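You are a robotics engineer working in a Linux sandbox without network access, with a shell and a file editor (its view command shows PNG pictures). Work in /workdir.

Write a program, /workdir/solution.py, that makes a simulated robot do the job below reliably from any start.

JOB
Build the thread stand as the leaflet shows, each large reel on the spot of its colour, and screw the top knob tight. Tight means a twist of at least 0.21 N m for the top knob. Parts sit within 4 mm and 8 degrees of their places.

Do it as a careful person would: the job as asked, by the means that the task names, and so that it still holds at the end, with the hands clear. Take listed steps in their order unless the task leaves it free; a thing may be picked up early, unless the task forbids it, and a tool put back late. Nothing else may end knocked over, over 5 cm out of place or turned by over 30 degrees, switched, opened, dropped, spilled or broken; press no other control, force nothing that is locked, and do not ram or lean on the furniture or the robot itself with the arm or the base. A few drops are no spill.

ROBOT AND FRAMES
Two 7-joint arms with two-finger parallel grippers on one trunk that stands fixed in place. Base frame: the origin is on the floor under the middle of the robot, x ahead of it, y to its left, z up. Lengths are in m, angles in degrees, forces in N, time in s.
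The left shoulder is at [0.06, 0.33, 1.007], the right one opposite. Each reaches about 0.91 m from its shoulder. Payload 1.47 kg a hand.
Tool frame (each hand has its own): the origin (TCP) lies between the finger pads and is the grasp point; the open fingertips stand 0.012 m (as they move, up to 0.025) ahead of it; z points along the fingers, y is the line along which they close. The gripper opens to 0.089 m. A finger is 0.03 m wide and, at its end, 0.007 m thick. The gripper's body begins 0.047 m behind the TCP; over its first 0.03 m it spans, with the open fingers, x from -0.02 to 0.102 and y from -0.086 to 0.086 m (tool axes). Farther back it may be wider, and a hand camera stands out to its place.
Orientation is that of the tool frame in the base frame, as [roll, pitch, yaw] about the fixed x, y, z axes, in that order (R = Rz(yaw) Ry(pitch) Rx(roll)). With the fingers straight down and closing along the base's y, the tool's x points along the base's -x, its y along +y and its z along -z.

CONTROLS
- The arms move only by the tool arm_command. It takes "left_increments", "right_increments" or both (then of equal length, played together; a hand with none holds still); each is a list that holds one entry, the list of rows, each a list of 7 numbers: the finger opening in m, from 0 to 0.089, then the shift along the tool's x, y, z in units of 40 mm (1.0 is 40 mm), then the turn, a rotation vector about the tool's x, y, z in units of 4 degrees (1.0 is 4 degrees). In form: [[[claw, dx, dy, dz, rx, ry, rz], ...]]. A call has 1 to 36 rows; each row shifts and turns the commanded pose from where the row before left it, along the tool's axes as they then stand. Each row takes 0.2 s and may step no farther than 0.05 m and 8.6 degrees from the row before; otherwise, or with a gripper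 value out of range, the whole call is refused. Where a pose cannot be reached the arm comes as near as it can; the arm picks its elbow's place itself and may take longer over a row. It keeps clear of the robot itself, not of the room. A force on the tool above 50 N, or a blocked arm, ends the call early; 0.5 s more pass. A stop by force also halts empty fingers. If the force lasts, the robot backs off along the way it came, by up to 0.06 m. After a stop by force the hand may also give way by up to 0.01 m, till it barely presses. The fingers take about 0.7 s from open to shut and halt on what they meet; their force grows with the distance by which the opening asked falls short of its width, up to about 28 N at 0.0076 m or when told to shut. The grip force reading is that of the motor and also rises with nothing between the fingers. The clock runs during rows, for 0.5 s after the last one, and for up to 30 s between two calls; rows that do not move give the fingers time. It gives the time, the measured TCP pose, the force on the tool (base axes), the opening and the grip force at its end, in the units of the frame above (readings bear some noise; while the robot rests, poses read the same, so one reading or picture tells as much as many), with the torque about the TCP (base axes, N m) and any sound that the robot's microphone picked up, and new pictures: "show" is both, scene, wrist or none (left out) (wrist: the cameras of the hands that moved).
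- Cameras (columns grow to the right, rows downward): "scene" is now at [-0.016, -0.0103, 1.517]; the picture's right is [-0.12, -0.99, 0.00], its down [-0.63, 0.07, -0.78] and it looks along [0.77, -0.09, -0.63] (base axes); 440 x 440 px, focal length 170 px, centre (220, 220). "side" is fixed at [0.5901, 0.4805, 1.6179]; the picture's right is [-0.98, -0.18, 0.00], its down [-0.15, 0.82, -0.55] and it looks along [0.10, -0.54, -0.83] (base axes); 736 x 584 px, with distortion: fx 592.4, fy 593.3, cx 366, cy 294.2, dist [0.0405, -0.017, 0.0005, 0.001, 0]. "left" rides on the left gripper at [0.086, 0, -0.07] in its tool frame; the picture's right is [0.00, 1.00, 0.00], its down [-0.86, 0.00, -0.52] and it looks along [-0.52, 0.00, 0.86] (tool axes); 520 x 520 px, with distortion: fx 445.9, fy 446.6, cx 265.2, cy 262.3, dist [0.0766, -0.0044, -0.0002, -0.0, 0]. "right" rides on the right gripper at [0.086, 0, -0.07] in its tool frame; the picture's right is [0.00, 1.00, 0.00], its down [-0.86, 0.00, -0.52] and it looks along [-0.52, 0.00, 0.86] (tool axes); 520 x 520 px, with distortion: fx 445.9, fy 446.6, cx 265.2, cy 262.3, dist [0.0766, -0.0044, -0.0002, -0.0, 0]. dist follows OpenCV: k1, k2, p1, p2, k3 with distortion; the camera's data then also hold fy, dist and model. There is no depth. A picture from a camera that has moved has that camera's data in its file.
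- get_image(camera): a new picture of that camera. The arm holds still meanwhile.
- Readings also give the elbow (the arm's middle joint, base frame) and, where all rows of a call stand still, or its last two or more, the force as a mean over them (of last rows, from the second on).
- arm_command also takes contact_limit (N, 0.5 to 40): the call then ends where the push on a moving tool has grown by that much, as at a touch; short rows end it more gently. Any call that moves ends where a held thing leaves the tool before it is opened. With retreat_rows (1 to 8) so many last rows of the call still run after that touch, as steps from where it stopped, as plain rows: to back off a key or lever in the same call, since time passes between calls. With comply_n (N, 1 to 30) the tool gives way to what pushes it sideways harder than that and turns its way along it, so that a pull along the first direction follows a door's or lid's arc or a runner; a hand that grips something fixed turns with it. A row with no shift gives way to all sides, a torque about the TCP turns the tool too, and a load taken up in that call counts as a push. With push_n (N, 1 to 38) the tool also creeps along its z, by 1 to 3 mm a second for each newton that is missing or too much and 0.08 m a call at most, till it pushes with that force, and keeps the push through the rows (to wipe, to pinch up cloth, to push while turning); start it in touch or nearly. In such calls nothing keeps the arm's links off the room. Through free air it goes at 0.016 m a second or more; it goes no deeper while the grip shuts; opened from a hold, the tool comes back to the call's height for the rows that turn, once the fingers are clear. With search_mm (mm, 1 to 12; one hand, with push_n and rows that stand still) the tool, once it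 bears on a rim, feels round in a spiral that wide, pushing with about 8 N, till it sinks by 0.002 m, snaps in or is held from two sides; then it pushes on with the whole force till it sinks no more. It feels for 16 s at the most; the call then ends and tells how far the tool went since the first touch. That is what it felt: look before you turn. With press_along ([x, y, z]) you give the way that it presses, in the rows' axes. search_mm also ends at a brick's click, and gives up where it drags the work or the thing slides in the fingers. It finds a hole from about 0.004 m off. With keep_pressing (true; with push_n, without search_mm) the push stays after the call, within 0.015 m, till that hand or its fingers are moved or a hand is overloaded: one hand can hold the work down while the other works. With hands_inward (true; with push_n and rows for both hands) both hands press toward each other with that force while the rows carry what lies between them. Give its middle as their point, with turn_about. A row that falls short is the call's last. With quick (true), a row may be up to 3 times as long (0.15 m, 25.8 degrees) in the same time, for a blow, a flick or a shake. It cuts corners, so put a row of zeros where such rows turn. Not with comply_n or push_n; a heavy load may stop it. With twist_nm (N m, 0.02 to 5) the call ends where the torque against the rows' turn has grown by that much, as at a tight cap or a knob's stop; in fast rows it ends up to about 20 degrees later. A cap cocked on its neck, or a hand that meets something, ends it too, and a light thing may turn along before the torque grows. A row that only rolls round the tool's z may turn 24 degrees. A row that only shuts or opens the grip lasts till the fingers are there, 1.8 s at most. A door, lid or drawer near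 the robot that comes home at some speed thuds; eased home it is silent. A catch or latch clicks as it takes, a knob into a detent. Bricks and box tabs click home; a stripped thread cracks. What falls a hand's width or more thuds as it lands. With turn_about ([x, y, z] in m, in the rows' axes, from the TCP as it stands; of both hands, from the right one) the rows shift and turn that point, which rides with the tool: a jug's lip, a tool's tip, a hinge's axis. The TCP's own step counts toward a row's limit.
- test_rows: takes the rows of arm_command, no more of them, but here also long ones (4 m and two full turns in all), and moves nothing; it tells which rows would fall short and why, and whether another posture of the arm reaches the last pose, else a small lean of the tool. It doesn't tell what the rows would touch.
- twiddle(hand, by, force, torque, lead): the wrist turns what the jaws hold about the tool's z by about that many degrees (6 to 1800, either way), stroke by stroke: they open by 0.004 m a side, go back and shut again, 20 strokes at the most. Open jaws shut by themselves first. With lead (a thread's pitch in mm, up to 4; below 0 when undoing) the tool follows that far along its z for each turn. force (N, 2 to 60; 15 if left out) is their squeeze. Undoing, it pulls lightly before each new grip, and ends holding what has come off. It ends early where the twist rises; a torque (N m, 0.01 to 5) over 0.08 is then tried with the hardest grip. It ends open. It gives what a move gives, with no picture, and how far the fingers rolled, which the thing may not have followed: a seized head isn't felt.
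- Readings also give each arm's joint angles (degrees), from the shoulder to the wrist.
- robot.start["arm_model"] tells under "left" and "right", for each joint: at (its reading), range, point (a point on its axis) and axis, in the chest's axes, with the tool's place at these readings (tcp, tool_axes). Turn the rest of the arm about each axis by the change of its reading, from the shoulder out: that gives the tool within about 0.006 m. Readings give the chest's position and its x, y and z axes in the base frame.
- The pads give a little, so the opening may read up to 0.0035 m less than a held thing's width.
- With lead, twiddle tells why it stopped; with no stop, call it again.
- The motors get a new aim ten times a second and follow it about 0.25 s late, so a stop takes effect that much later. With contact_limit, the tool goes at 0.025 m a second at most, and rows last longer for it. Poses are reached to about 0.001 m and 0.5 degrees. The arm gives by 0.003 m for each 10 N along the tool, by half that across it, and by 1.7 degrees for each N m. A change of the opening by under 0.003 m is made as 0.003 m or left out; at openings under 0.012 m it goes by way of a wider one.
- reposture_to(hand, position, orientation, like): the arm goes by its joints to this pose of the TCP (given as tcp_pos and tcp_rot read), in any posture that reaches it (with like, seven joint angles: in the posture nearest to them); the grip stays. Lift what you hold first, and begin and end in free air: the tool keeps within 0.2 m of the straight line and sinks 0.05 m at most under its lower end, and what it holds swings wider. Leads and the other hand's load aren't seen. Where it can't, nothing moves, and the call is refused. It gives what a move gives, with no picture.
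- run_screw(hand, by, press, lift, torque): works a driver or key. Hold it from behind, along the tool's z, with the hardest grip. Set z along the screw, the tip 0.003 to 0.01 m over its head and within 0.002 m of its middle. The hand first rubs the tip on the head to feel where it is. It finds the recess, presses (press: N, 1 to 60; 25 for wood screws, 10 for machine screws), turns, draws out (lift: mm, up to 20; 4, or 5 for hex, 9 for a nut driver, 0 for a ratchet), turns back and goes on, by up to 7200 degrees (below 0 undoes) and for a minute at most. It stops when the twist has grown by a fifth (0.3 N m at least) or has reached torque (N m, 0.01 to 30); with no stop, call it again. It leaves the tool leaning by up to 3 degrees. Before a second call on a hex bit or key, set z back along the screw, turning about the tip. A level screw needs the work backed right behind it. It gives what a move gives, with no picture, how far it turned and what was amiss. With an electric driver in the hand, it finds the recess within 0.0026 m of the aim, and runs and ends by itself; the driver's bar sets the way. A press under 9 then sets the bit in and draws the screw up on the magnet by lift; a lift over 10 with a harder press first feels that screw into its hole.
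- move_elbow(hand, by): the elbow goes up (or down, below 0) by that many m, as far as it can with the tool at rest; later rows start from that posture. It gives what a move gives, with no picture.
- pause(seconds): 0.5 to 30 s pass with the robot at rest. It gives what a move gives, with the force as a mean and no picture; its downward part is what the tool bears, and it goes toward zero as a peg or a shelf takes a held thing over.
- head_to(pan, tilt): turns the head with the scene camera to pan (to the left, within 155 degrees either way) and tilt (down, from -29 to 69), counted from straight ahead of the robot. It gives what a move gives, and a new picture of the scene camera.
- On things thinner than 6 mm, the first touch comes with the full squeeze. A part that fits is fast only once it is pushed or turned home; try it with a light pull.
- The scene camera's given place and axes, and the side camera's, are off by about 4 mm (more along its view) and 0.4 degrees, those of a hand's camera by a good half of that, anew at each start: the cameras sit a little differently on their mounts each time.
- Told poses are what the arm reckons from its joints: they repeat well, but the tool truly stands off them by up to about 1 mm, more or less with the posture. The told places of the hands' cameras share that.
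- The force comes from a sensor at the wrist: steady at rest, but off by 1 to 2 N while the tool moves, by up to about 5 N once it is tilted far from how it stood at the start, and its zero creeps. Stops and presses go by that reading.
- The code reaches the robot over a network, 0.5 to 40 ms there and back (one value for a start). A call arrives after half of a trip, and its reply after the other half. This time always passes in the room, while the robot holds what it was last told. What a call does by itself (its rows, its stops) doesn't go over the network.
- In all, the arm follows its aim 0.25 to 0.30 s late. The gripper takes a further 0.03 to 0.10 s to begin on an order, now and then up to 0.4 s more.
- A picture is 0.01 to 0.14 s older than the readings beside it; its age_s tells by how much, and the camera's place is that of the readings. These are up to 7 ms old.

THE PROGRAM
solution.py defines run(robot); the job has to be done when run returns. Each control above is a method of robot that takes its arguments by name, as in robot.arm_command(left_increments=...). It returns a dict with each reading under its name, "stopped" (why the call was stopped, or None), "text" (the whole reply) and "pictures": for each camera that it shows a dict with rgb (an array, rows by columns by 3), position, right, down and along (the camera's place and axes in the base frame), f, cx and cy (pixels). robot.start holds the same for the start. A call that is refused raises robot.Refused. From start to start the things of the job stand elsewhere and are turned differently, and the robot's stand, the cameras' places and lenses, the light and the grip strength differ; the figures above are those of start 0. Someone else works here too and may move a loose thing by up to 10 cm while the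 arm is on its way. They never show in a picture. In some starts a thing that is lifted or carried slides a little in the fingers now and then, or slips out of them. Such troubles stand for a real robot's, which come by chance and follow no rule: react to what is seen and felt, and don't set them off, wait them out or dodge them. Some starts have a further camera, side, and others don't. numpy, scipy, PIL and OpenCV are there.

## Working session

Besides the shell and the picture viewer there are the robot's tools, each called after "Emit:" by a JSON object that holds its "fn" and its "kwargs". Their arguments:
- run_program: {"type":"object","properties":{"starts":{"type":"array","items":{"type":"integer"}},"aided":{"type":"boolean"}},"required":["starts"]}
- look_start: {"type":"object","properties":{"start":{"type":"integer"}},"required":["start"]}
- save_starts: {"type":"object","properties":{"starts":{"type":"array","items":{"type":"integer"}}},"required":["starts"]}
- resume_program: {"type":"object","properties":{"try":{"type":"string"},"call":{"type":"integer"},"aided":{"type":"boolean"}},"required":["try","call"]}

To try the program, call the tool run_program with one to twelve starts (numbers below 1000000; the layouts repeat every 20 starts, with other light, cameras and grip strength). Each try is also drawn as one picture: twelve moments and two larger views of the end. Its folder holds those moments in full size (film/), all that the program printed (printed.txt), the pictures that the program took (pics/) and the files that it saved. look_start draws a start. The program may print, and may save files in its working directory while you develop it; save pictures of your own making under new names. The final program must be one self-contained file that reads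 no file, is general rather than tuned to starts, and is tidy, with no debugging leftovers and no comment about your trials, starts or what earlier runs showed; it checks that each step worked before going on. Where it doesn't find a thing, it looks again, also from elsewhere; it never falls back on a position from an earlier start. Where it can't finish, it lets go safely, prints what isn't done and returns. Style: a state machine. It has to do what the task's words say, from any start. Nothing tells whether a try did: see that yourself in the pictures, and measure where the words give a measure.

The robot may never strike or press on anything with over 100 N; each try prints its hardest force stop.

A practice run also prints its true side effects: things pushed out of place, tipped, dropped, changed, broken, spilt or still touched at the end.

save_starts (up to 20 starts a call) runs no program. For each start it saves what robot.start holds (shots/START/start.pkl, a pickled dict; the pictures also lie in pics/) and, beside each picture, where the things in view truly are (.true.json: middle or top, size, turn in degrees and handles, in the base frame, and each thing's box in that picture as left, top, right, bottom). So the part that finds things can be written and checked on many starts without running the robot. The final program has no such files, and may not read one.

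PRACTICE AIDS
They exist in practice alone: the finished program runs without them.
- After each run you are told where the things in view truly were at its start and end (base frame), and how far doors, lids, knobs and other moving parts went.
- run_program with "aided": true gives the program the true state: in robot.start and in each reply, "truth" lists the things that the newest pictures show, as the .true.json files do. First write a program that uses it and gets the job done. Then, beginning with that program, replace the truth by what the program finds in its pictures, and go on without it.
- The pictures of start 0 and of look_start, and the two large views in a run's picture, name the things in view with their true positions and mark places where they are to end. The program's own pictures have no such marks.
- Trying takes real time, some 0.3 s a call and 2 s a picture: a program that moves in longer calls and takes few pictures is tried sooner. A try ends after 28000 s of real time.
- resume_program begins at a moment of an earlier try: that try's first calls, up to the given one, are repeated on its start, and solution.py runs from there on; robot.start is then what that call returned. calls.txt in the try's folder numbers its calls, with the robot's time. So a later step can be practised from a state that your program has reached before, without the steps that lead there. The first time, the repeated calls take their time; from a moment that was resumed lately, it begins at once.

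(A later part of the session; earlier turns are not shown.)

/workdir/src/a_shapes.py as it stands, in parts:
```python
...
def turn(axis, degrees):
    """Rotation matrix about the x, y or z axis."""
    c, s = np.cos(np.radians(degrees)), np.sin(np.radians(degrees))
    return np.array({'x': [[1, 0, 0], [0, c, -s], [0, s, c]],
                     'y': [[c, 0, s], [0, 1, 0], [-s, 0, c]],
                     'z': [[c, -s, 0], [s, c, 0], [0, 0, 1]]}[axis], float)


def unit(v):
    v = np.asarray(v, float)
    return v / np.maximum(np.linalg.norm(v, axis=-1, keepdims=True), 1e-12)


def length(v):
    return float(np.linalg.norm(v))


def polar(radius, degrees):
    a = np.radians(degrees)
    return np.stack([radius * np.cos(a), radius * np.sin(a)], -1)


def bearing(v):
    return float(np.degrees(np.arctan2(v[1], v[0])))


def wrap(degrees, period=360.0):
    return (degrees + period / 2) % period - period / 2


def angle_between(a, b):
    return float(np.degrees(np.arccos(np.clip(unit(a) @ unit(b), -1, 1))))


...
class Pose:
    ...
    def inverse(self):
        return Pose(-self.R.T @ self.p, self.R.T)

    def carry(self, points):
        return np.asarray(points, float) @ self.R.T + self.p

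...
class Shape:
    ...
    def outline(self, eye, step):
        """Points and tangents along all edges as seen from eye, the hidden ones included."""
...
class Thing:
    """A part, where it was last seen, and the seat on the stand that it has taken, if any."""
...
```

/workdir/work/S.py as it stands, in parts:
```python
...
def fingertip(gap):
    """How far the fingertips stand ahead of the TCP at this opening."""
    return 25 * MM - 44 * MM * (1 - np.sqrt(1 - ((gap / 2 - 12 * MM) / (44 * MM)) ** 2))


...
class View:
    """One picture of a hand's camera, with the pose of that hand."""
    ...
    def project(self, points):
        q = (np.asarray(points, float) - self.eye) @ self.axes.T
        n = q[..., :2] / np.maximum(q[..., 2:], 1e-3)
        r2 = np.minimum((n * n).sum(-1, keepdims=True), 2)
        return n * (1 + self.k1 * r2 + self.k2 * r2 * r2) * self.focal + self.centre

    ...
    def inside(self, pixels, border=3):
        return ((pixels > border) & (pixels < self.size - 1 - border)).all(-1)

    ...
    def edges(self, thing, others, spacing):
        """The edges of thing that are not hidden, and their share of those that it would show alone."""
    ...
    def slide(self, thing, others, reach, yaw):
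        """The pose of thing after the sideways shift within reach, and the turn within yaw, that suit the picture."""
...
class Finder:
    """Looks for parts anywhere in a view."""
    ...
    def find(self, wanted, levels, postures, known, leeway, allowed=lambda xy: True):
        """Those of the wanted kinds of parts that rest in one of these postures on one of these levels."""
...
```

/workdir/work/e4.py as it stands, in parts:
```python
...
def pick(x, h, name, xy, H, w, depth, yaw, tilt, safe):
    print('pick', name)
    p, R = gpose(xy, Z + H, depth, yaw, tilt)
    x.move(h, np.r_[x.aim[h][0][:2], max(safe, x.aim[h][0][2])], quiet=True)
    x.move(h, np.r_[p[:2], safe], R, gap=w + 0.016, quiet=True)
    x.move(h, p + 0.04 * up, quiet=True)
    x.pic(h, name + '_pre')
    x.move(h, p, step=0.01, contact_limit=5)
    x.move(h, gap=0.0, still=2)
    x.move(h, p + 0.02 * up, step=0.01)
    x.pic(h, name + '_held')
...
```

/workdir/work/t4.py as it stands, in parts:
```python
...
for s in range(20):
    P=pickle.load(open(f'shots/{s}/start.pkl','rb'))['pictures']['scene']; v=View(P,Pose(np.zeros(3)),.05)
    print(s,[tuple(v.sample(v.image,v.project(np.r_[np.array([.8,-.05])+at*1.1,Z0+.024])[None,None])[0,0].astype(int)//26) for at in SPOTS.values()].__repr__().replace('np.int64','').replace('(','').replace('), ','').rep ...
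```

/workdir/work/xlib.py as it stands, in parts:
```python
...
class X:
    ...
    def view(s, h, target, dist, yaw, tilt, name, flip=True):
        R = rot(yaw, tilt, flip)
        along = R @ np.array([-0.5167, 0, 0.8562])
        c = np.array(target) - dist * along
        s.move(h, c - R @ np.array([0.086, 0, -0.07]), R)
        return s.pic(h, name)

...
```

```bash
cd /workdir; cat > src/c_arms.py <<'E'


# ---------------------------------------------------------------- the arms
# A stance of a hand is (x, y, z, heading, tilt): the fingers close level and point tilt degrees out from
# straight down toward the heading, with the camera on that side.

WIDE_OPEN = 89 * MM
CAMERA_PLACE, CAMERA_TILT = np.array([86, 0, -70]) * MM, 31
FULL_STRETCH = 0.640


class Setback(Exception):
    """A step that did not work and can be tried again."""


class Slipped(Setback):
    pass


class OutOfReach(Setback):
    pass


def tool_axes(stances):
    heading, tilt = np.radians(stances[..., 3]), np.radians(stances[..., 4:])
    ahead = np.stack([np.cos(heading), np.sin(heading), 0 * heading], -1)
    return np.stack([ahead * np.cos(tilt) + UP * np.sin(tilt), np.cross(ahead, UP),
                     ahead * np.sin(tilt) - UP * np.cos(tilt)], -1)


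def tool_pose(stance):
    return Pose(stance[:3], tool_axes(stance))


def raised(stance, by):
    return stance + np.multiply.outer(by, (0, 0, 1, 0, 0))


def hand_balls(gap):
    """Balls (x, y, z, radius) in the tool's frame that together hold the hand, its camera and the wrist."""
    tip, half = fingertip(gap) / MM, gap / 2 / MM
    side = [(x, half + 3.5, tip - 3.5, 4) for x in (-11.5, 0, 11.5)]
    side += [(x, half + 7, tip - back, 7.5) for x in (-8, 8) for back in (17, 28, 38)]
    side += [(0, half + 20, tip - 50, 12), (0, half + 32, tip - 62, 12), (0, min(half + 40, 76), tip - 76, 12)]
    side += [(x, y, -60, 14) for x in (-8, 8) for y in (10, 30)]
    side += [(0, 50, -85, 15), (0, 25, -78, 29), (0, 15, -105, 37), (0, 15, -135, 37), (-51, 8, -92, 12), (-51, 8, -113, 12)]
    middle = [(91, 0, -83, 21), (70, 0, -102, 16), (50, 0, -114, 16)] + [(0, 0, z, 42) for z in range(-170, -290, -35)]
    return np.r_[side, np.array(side) * (1, -1, 1, 1), middle] * MM


class Arm:
    """One arm: it keeps track of the commanded pose and of what the fingers hold."""

    def __init__(self, robot, side):
        self.robot, self.side, self.reading = robot, side, robot.start
        self.outward = 1 if side == 'left' else -1
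        self.shoulder = np.add(self.reading['chest position'], (0.06, 0.33 * self.outward, 0))
        self.rest = np.array([0.45, 0.45 * self.outward, 1.1, 0, CAMERA_TILT])
        self.opening, self.mount = WIDE_OPEN, np.zeros(3)
        self.held = self.grip = None
        self.aim, self.stance = self.pose, np.zeros(5)

    @property
    def pose(self):
        turned_by = Rotation.from_euler('xyz', self.reading[f'{self.side}_tcp_rot'], degrees=True)
        return Pose(np.array(self.reading[f'{self.side}_tcp_pos']), turned_by.as_matrix())

    @property
    def gap(self):
        return self.reading[f'{self.side}_finger_gap']

    @property
    def resting(self):
        return length(self.stance[:3] - self.rest[:3]) < 0.03

    def stance_of(self, pose):
        heading = self.stance[3] + wrap(bearing(pose.R[:, 1]) + 90 - self.stance[3])
        return np.r_[pose.p, heading, bearing((-pose.R[2, 2], pose.R[2, 0]))]

    def wrist(self, stances):
        """The middle of the wrist, turned as near to the shoulder as it can be."""
        along = tool_axes(stances)[..., 2]
        behind = stances[..., :3] - 0.247 * along
        inward = self.shoulder - behind
        return behind + 0.076 * unit(inward - (inward * along).sum(-1, keepdims=True) * along)

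    def stretch(self, stances):
        return np.linalg.norm(self.wrist(stances) - self.shoulder, axis=-1)

    def take_note(self, reply, aim=None):
        """Keeps a reply; without an aim, the commanded pose is the measured one."""
        self.reading = reply
        self.aim = aim or self.pose
        self.stance = self.stance_of(self.aim)
        if self.held:
            if self.gap < 0.6 * self.held.shape.grip:
                raise Slipped(f'the {self.held.kind} slipped out of the {self.side} hand')
            self.held.pose = self.pose @ self.grip

    def command(self, poses, **options):
        """Plays one row for each pose; returns why the call was stopped, if it was."""
        steps = [a.inverse() @ b for a, b in zip([self.aim, *poses], poses)]
        rows = [[float(n) for n in (self.opening, *step.p / 0.04, *Rotation.from_matrix(step.R).as_rotvec(degrees=True) / 4)]
                for step in steps]
        increments = {f'{self.side}_increments': [rows]}
        if not options and length(poses[-1].p - self.aim.p) > 0.03:
            if 'fall short' in self.robot.test_rows(**increments)['text']:
                raise OutOfReach(f'the {self.side} arm cannot go that way')
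        reply = self.robot.arm_command(**increments, **options)
        self.take_note(reply, None if reply['stopped'] or options.keys() - {'contact_limit'} else poses[-1])
        return reply['stopped']

    def follow(self, path, step=30 * MM, **options):
        """Goes through these stances; returns why it stopped early, if it did."""
        poses = []
        for a, b in zip([self.stance, *path], path):
            count = int(max(length((b - a)[:3]) / step, length((b - a)[3:]) / 7.5) + 0.999) or 1
            poses += [tool_pose(stance) for stance in np.linspace(a, b, count + 1)[1:]]
        for first in range(0, len(poses), 36):
            stopped = self.command(poses[first:first + 36], **options)
            if stopped:
                return stopped
        return None

    def move(self, path, step=30 * MM):
        """Goes through these stances in free air, and makes sure that it has arrived."""
        for _ in range(2):
            if self.follow([*path, path[-1]], step):
                raise Setback(f'the {self.side} hand met something on its way')
            if length(self.pose.p - self.aim.p) < 2.5 * MM and angle_between(self.pose.axis, self.aim.axis) < 1.2:
                return
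            self.take_note(self.reading)
            path = path[-1:]
        raise OutOfReach(f'the {self.side} hand did not arrive')

    def nudge(self, stance):
        """Makes the measured stance this one, nearby."""
        for _ in range(3):
            off = stance - self.stance_of(self.pose)
            if length(off[:2]) < 0.3 * MM and abs(off[2]) < MM and length(off[3:]) < 0.4:
                return
            self.move([self.stance + off], 10 * MM)

    def descend(self, by, force=4):
        """Goes straight down until it touches something."""
        return self.follow([raised(self.stance, -by)], 5 * MM, contact_limit=force)

    def feel_in(self, radius, force):
        """Presses down and feels round in a spiral until what it holds sinks."""
        down = [float(n) for n in -self.aim.R[2]]
        self.command([self.aim] * 2, push_n=force, search_mm=radius / MM, press_along=down)

    def set_fingers(self, opening):
        self.opening = min(opening, WIDE_OPEN)
        self.command([self.aim] * 2)

    def hold(self, thing):
        self.held, self.grip = thing, self.pose.inverse() @ thing.pose

    def let_go(self):
        self.held = None
        self.set_fingers(self.gap + 12 * MM)

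    def reposture(self, stance):
        """Goes by the joints to this stance, with the elbow up and the wrist near the middle of its range."""
        angles = Rotation.from_matrix(tool_axes(stance)).as_euler('xyz', degrees=True)
        reply = self.robot.reposture_to(hand=self.side, position=stance[:3].tolist(), orientation=angles.tolist(),
                                        like=[0, 0, 0, 100, 0, 50, 0])
        self.stance = stance
        self.take_note(reply)

    def look(self):
        picture = self.robot.get_image(camera=self.side)['pictures'][self.side]
        return View(picture, self.pose, self.gap, self.mount)
E
cat > src/d_scene.py <<'E'


# ---------------------------------------------------------------- what is where

@dataclass(eq=False)
class Seat:
    """A place on the stand: the part that belongs there, the part that carries it, and where on that."""
    name: str
    kind: str
    carrier: str
    at: np.ndarray
    tip: float

    @property
    def on_post(self):
        return not self.at[:2].any()


COLUMN_TOP = BASE_TOP + SHAPES['column'].height
HUB_TOP = COLUMN_TOP + SHAPES['tier'].height
CUSHION_TOP = HUB_TOP + SHAPES['cushion'].height
LEAFLET = [
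    [Seat(f'{colour} reel', colour, 'base', np.r_[at, BASE_TOP], BASE_PEG_TOP) for colour, at in SPOTS.items()],
    [Seat('column', 'column', 'base', UP * BASE_TOP, STUD_TOP)],
    [Seat('upper tier', 'tier', 'base', UP * COLUMN_TOP, STUD_TOP)],
    [Seat(f'small reel {i + 1}', 'small', 'tier', np.r_[at, TIER_TOP], TIER_PEG_TOP) for i, at in enumerate(TIER_PEGS)],
    [Seat('pincushion', 'cushion', 'base', UP * HUB_TOP, STUD_TOP)],
    [Seat('top knob', 'knob', 'base', UP * CUSHION_TOP, STUD_TOP)],
]


class Scene:
    """The parts as they were last seen."""

    def __init__(self):
        self.things, self.level, self.outline = [], None, np.zeros((0, 2), np.float32)
        self.last_seen = {}

    def one(self, kind):
        return next((thing for thing in self.things if thing.kind == kind), None)

    def others(self, *things):
        return [other for other in self.things if other not in things]

    @property
    def base(self):
        return self.one('base')

    @property
    def stand(self):
        return [thing for thing in self.things if thing.seat or thing.kind == 'base']

    @property
    def loose(self):
        return self.others(*self.stand)

    @property
    def missing(self):
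        kinds = list(KIT)
        for thing in self.others(self.base):
            kinds.remove(thing.kind)
        return kinds

    def open_seats(self):
        """The seats still to be filled, for each step of the leaflet that is not done."""
        taken = [thing.seat for thing in self.things]
        return [seats for seats in ([seat for seat in step if seat not in taken] for step in LEAFLET) if seats]

    def seat_pose(self, seat):
        return self.one(seat.carrier).pose @ Pose(seat.at)

    def add(self, things):
        """Notes new things; those that stand on the board show how far it goes at least."""
        self.things += things
        for thing in things:
            if thing.tilt < 10 and abs(thing.pose.p[2] - self.level) < 4 * MM:
                foot = thing.pose.p[:2] + polar(thing.shape.radius, np.arange(0, 360, 30))
                self.outline = cv2.convexHull(np.r_[self.outline, foot].astype(np.float32))[:, 0]

    def forget(self, thing):
        self.things.remove(thing)
        self.last_seen[thing.kind] = thing.middle

    def inland(self, xy):
        """How far this place lies inside the part of the board that is known to be there."""
        return cv2.pointPolygonTest(self.outline, (float(xy[0]), float(xy[1])), True)

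    def room(self, xy, things):
        """How far these places are from the nearest of these things."""
        pillars = np.concatenate([thing.pillars() for thing in things] + [[(9, 9, 0, 0)]])
        return (np.linalg.norm(xy[..., None, :] - pillars[:, :2], axis=-1) - pillars[:, 3]).min(-1)

    def move_stand(self, old, new):
        """Shifts and turns the whole stand on the board as one of its parts went from the old pose to the new."""
        R = turn('z', new.yaw - old.yaw)
        change = Pose(np.r_[new.p[:2], old.p[2]] - R @ old.p, R)
        for thing in self.stand:
            thing.pose = change @ thing.pose

    def track_stand(self, view, reach=6 * MM, yaw=4):
        """Measures the stand anew; True if it shows, False if it should but doesn't, None if it is out of view."""
        mark = next((thing for thing in self.stand if thing.kind == 'tier'), self.base)
        old = mark.pose
        if len(view.edges(mark, self.others(mark), 4)[0].points) < 60:
            return None
        self.move_stand(old, view.slide(mark, self.others(mark), reach, yaw))
        fit = view.fit(mark, self.others(mark), 3 * MM, (1.5 * MM, 0.2, 3))
        shows = fit.score > 0.5 and fit.support > 35
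        self.move_stand(mark.pose, fit.pose if shows else old)
        return shows

    def track_stud(self, view):
        """Measures the stand by the bright top of its stud; returns whether that shows."""
        base = self.base
        fit = view.fit(Thing('stud', base.pose), self.others(base), 5 * MM, (0.5 * MM, 0.05, 0.05))
        if fit.score > 0.8:
            self.move_stand(base.pose, fit.pose)
        return fit.score > 0.8

    def track_loose(self, view, held=None):
        """Measures the loose things in view anew, and forgets those that are no longer where they were."""
        for thing in self.loose:
            if thing is held or not view.inside(view.project(thing.middle)):
                continue
            if angle_between(view.eye - thing.middle, UP) > 50:
                continue
            fit = view.fit(thing, self.others(thing), 6 * MM, (0.3 * MM, 0.2, 5))
            if fit.in_view > 0.5 and fit.score > 0.55:
                thing.pose = fit.pose
            elif fit.in_view > 0.7 and fit.score < 0.4:
                self.forget(thing)

    def discover(self, view, thorough):
        """Adds the missing parts that the view shows; if thorough, also those that have fallen."""
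        finder, centre = Finder(view), self.base.pose.p[:2]
        self.add(finder.find(self.missing, [self.level], Finder.UPRIGHT, self.things, (MM, 0.3, 5)))
        if not thorough:
            return
        shelves = [(self.level, np.inf), (self.level - 10 * MM, np.inf), (self.level + BASE_TOP, BASE_RADIUS)]
        shelves += [(thing.pose.p[2] + TIER_TOP, thing.shape.radius) for thing in self.stand if thing.kind == 'tier']
        for level, radius in shelves:
            for postures in (Finder.LYING, Finder.UPRIGHT + Finder.INVERTED):
                self.things += finder.find(self.missing, [level], postures, self.things, (3 * MM, 3, 10),
                                           lambda xy: length(xy - centre) < radius)
E
cat > src/e_plan.py <<'E'


# ---------------------------------------------------------------- planning
# A pitch is the angle between a held part's axis and the line of the fingers.  At SIGHT_PITCH the camera
# looks straight down the bore.

SIGHT_PITCH = 47
PITCHES = np.array([wrap(pitch + quarter) for quarter in (0, 90, 180, 270) for pitch in (0, 20, 35, SIGHT_PITCH, 57, 70)])
LEAST_TILT, MOST_TILT = -45, 60
HEADINGS = np.arange(-150.0, 151, 15)
PLAY, HOVER, STANDOFF = 12 * MM, 12 * MM, 45 * MM
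REGRASP_COST, COST_PER_METRE = 6, 10


def anchor(shape, pitch, shallow):
    """Where in the tool's frame the middle of a part's top is to lie; a shallow grip leaves the board free
    under a lying part."""
    sin, cos = np.sin(np.radians(pitch)), np.cos(np.radians(pitch))
    axis, across = np.array([sin, 0, -cos]), np.array([cos, 0, sin])
    corners = np.array([(x, 0, fingertip(shape.grip)) for x in (-15 * MM, 15 * MM)])
    if cos > -0.01:
        along = (corners @ axis).min() + shape.depth
    else:
        along = (corners @ axis).max() - shape.depth + shape.height
    aside = 10 * MM * abs(sin)
    if shallow:
        aside = max(aside, (corners @ across * np.sign(sin)).max() - shape.grip / 2 + 3 * MM)
    return along * axis + aside * np.sign(sin) * across


def stances_at(thing, headings, pitch, top):
    """The stances with these headings in which thing has this pitch and its top at this place in the hand."""
    axis = thing.pose.axis
    lean = np.degrees(np.arctan2(polar(1, headings) @ axis[:2], axis[2]))
    stances = np.c_[np.zeros((len(headings), 3)), headings, wrap(pitch - lean)]
    stances[:, :3] = thing.pose.carry(UP * thing.shape.height) - tool_axes(stances) @ top
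    return stances


def pitch_of(grip):
    return bearing((-grip.axis[2], grip.axis[0]))


@dataclass
class Move:
    """One errand of one arm: the part, the pitch to take it at, and the pose or the seat that it is to have."""
    arm: Arm
    thing: Thing
    pitch: float
    goal: Thing
    heading: float = 0.0


class Planner:
    """Chooses grasps and routes; it sees the things as upright pillars and the hand as balls."""

    def __init__(self, scene, arms):
        self.scene, self.arms, self.barred = scene, arms, []

    def floor(self, arm, stances, balls, things, margin, level=None):
        """For each stance, the least height of the TCP at which the balls and the forearm are clear."""
        wrist = arm.wrist(stances)[:, None]
        forearm = wrist + unit(arm.shoulder - wrist) * np.arange(0, 0.25, 0.06)[:, None]
        centres = np.concatenate([stances[:, None, :3] + balls[:, :3] @ tool_axes(stances).transpose(0, 2, 1), forearm], 1)
        radii = np.r_[balls[:, 3], np.full(forearm.shape[1], 48 * MM)]
        least = np.tile((level or self.scene.level) + radii, (len(stances), 1))
        for x, y, top, radius in (pillar for thing in things for pillar in thing):
            apart = np.maximum(np.hypot(centres[..., 0] - x, centres[..., 1] - y) - radius - margin, 0)
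            least = np.where(apart < radii, np.maximum(least, top + np.sqrt(np.abs(radii ** 2 - apart ** 2))), least)
        return stances[:, 2] + (least - centres[..., 2]).max(1)

    def rate(self, arm, site, stances, without, lift):
        """The cost of each stance for taking or leaving the part at site; infinite where it can't be had."""
        shape = site.shape
        stretch = np.maximum(arm.stretch(stances), arm.stretch(raised(stances, lift)))
        cost = (np.maximum(stretch - 0.59, 0) / 0.04) ** 2 + np.abs(stances[:, 3] - bearing(site.middle - arm.shoulder)) / 120
        cost[(stretch > FULL_STRETCH) | (stances[:, 4] < LEAST_TILT) | (stances[:, 4] > MOST_TILT)] = np.inf
        for other, stance in self.barred:
            cost[(other is arm) & (np.abs(stances - stance) < (0.02, 0.02, 0.06, 20, 8)).all(1)] = np.inf
        own = [pillar for pillar in site.pillars() if site.tilt < 10 and
               (length(pillar[:2] - site.pose.p[:2]) > 20 * MM or pillar[3] > shape.grip)]
        pillars = [own] + [thing.pillars() for thing in self.scene.others(without)
                           if length((thing.middle - site.middle)[:2]) < 0.4]
        balls = np.r_[hand_balls(shape.grip), hand_balls(shape.grip + PLAY)[:12]]
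        balls = np.unique(np.r_[balls, hand_balls(shape.grip + PLAY)], axis=0)
        level = min(self.scene.level, site.middle[2] - shape.radius * (site.tilt > 45) - shape.middle[2] * (site.tilt <= 45))
        clear = np.flatnonzero(np.isfinite(cost))
        for margin, penalty in ((1.5 * MM, np.inf), (5 * MM, 1.5), (10 * MM, 0.5)):
            free = self.floor(arm, stances[clear], balls, pillars, margin, level) < stances[clear, 2] - MM
            cost[clear[~free]] += penalty
            clear = clear[free]
        return cost

    @staticmethod
    def headings(site):
        if 45 < site.tilt < 135:
            return wrap(bearing(site.pose.axis) + np.array([0, 180.0]))
        if site.kind == 'base':
            return wrap(site.pose.yaw + np.arange(0, 360.0, 90))
        return HEADINGS

    def lift(self, site):
        """How far above site the hand has to get with the part."""
        if site.seat:
            return self.scene.one(site.seat.carrier).pose.p[2] + site.seat.tip + HOVER - site.pose.p[2]
        return STANDOFF

    def holds(self, site, without):
        """The cost of the best stance at site, and its heading, for each arm and pitch."""
        headings = self.headings(site)
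        stances = np.concatenate([stances_at(site, headings, pitch, anchor(site.shape, pitch, site.tilt > 20))
                                  for pitch in PITCHES])
        cost = np.array([self.rate(arm, site, stances, without, self.lift(site)) for arm in self.arms])
        cost = cost.reshape(len(self.arms), len(PITCHES), len(headings))
        if site.seat:
            cost += np.abs(PITCHES - SIGHT_PITCH)[:, None] / (5 if site.seat.on_post else 25) * (site.kind != 'knob')
            cost[:, (PITCHES != 0) & (site.kind == 'knob')] = np.inf
        return cost.min(2), headings[cost.argmin(2)]

    def spots(self, thing):
        """Free places on the board for thing, the nearest first."""
        scene = self.scene
        low, high = scene.outline.min(0), scene.outline.max(0)
        grid = np.stack(np.meshgrid(*(np.arange(a, b, 20 * MM) for a, b in zip(low, high))), -1).reshape(-1, 2)
        grid = grid[scene.room(grid, scene.others(thing)) > thing.shape.bound + 15 * MM]
        grid = [xy for xy in grid if scene.inland(xy) > 0.6 * thing.shape.radius]
        return sorted(grid, key=lambda xy: length(xy - thing.middle[:2]))

    def next_move(self, thing, goal):
        """The first move that takes thing toward goal: straight there if one grip serves, else by way of the board."""
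        start, heading = self.holds(thing, thing)
        end = self.holds(goal, thing)[0]
        sites, total = [goal], (start + end)[None]
        if thing.tilt > 20 or not np.isfinite(total).any():
            spots = self.spots(thing)
            sites = [Thing.resting(thing.kind, xy, self.scene.level, np.eye(3)) for xy in spots[:60] + spots[60::3]]
            sites += [Thing.resting(thing.kind, xy, self.scene.level, turn('z', yaw) @ turn('y', 90))
                      for xy in spots[:12:3] + spots[12::12] for yaw in range(0, 360, 30) if thing.tilt > 20]
            if not sites:
                return None
            costs = np.array([self.holds(site, thing)[0] for site in sites])
            away = np.array([[length((site.middle - other.middle)[:2]) for other in (thing, goal)] for site in sites])
            to_go = (costs + end).min((1, 2)) + np.array([0 if site.tilt < 20 else np.inf for site in sites])
            to_go += COST_PER_METRE * away[:, 1] / 2
            for _ in range(3):
                onward = (costs + to_go[:, None, None]).min(0)
                to_go = np.minimum(to_go, (costs + onward).min((1, 2)) + REGRASP_COST)
            total = start + costs + (to_go + COST_PER_METRE * away[:, 0])[:, None, None]
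        if not np.isfinite(total).any():
            return None
        site, arm, pitch = np.unravel_index(total.argmin(), total.shape)
        return Move(self.arms[arm], thing, PITCHES[pitch], sites[site], heading[arm, pitch])

    def placing_stance(self, arm, goal):
        """The best stance for leaving at goal what the arm holds, as it lies in the fingers now."""
        held, headings = arm.held, self.headings(goal)
        if goal.seat and held.shape.period:
            headings = wrap(arm.stance_of(arm.pose)[3] + goal.pose.yaw - held.pose.yaw + np.arange(0, 360, 90))
        stances = stances_at(goal, headings, pitch_of(arm.grip), arm.grip.carry(UP * held.shape.height))
        cost = self.rate(arm, goal, stances, held, self.lift(goal)) + np.abs(headings - arm.stance[3]) / 400
        return stances[cost.argmin()] if np.isfinite(cost).any() else None

    def screwing_stretch(self, centres):
        """How far the nearer arm has to stretch to screw the knob onto a stand at each of these places."""
        height = self.scene.level + STUD_TOP + 2 * HOVER + SHAPES['knob'].height
        stances = np.c_[centres, np.tile((height, 0, 0), (len(centres), 1))]
        return np.min([arm.stretch(stances) for arm in self.arms], axis=0)

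    def stand_place(self):
        """Where to draw the stand so that the knob is in reach, and the loose things that are in the way there."""
        scene, here = self.scene, self.scene.base.pose.p[:2]
        steps = np.arange(-0.3, 0.3, 5 * MM)
        places = here + np.stack(np.meshgrid(steps, steps), -1).reshape(-1, 2)
        places = places[self.screwing_stretch(places) < FULL_STRETCH - 15 * MM]
        places = np.array([xy for xy in places if scene.inland(xy) > 0.55 * BASE_RADIUS]).reshape(-1, 2)
        if not len(places):
            return None, []
        way = np.linspace(here, places, 8)[1:]
        room = np.array([scene.room(way, [thing]).min(0) for thing in scene.loose] + [np.ones(len(places))]) - BASE_RADIUS
        cost = (100 * (room < 8 * MM).sum(0) + np.maximum(0.04 - room.min(0), 0) / 0.02
                + self.screwing_stretch(places) / 0.03 + np.linalg.norm(places - here, axis=1) / 0.1)
        best = cost.argmin()
        return places[best], [thing for thing, gap in zip(scene.loose, room[:, best]) if gap < 8 * MM]

    def lookout(self, point, distance, headings=HEADINGS, tilts=(CAMERA_TILT, 40, 50, 60), arms=None):
        """An arm and a stance in which its camera looks at point from this far, if there is one."""
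        stances = np.array([(0, 0, 0, heading, tilt) for heading in headings for tilt in tilts], float)
        axes = tool_axes(stances)
        sight = axes @ (turn('y', -CAMERA_TILT) @ UP)
        stances[:, :3] = point - distance * sight - axes @ CAMERA_PLACE
        options = []
        for arm in arms or self.arms:
            free = arm.stretch(stances) < FULL_STRETCH - 5 * MM
            if self.scene.level:
                pillars = [thing.pillars() for thing in self.scene.things]
                free &= self.floor(arm, stances, hand_balls(WIDE_OPEN), pillars, 20 * MM) < stances[:, 2] - 20 * MM
            cost = (np.abs(stances[:, 4] - tilts[0]) / 20 + np.abs(stances[:, 3] - bearing(point - arm.shoulder)) / 60
                    + arm.stretch(stances) / 0.2 + 0.5 * arm.resting)
            options += [(c, arm, stance) for c, stance in zip(cost[free], stances[free])]
        return min(options, key=lambda option: option[0], default=(0, None, None))[1:]

    def part_floor(self, arm, stances, pillars):
        """For each stance, the least height of the TCP at which the held part is clear."""
        shape, axes = arm.held.shape, tool_axes(stances)
        ends = stances[:, None, :3] + arm.grip.carry([(0, 0, 0), shape.middle, UP * shape.top]) @ axes.transpose(0, 2, 1)
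        bottom = ends[..., 2].min(1) - shape.radius * np.linalg.norm((axes @ arm.grip.axis)[:, :2], axis=1)
        apart = np.linalg.norm(ends[:, :, None, :2] - pillars[:, :2], axis=-1).min(1) - pillars[:, 3] - shape.radius
        return stances[:, 2] - bottom + np.where(apart < 8 * MM, pillars[:, 2], self.scene.level).max(1)

    def route(self, arm, end, to_stand=False):
        """Stances that lead to end.  An empty hand keeps high; a part is carried low, and over free board."""
        scene, start = self.scene, arm.stance
        pillars = [thing.pillars() for thing in scene.others(arm.held)]
        balls = hand_balls(arm.gap if arm.held else max(arm.gap, arm.opening))
        aside = np.r_[polar(1, bearing(end - start) + 90), 0, 0, 0]
        bends = itertools.product(((0.5, 0.5), (0.1, 0.1), (0.9, 0.9), (0.1, 0.9)), (-0.12, -0.08, -0.04, 0.04, 0.08, 0.12))
        options = []
        for shares, swerve in [((0.5, 0.5), 0), *bends]:
            knots = np.array([start, *(start + share * (end - start) + swerve * aside for share in shares), end])
            gone = np.r_[0, np.cumsum(np.linalg.norm(np.diff(knots[:, :2], axis=0), axis=1) + 1e-6)]
            count = int(max(gone[-1] / (18 * MM if arm.held else 29 * MM), length((end - start)[3:]) / 7.4)) + 2
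            path = np.linspace(start, end, count)
            path[:, :2] = np.transpose([np.interp(np.linspace(0, gone[-1], count), gone, k) for k in knots.T[:2]])
            if arm.held:
                least = np.maximum(self.floor(arm, path, balls, pillars, 8 * MM) + 5 * MM,
                                   self.part_floor(arm, path, np.concatenate(pillars)) + 10 * MM)
                near = np.linalg.norm(path[:, :2] - scene.base.pose.p[:2], axis=1) < BASE_RADIUS
                least = np.maximum(least, end[2] * (near & to_stand))
            elif scene.level:
                least = np.maximum(self.floor(arm, path, balls, pillars, 20 * MM) + 20 * MM, path[:, 2])
                least = np.maximum(least, (scene.level + 0.125) * (gone[-1] > 0.05))
            else:
                least = path[:, 2].copy()
            least = np.maximum(least, np.maximum(np.r_[least[1:], end[2]], np.r_[start[2], least[:-1]]))
            path[:, 2] = np.minimum(np.maximum.accumulate(least), np.maximum.accumulate(least[::-1])[::-1])
            if arm.stretch(path).max() < max(FULL_STRETCH + 3 * MM, arm.stretch(start) + MM):
                if not arm.held:
                    return [path[0], *path, end]
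                risk = np.mean([(z - scene.level) / 0.03 + 8 * (scene.inland((x, y)) < 0) for x, y, z in path[:, :3]])
                options.append((gone[-1] * (1 + risk), [path[0], *path, end]))
        if not options:
            raise OutOfReach(f'the {arm.side} arm has no way there')
        return min(options, key=lambda option: option[0])[1]
E
python3 - <<'E'
s=open('/workdir/src/e_plan.py').read()
s=s.replace("""        balls = np.r_[hand_balls(shape.grip), hand_balls(shape.grip + PLAY)[:12]]
        balls = np.unique(np.r_[balls, hand_balls(shape.grip + PLAY)], axis=0)
""","""        balls = np.unique(np.r_[hand_balls(shape.grip), hand_balls(shape.grip + PLAY)], axis=0)
""")
open('/workdir/src/e_plan.py','w').write(s)
E
```

```text
(no output)
```

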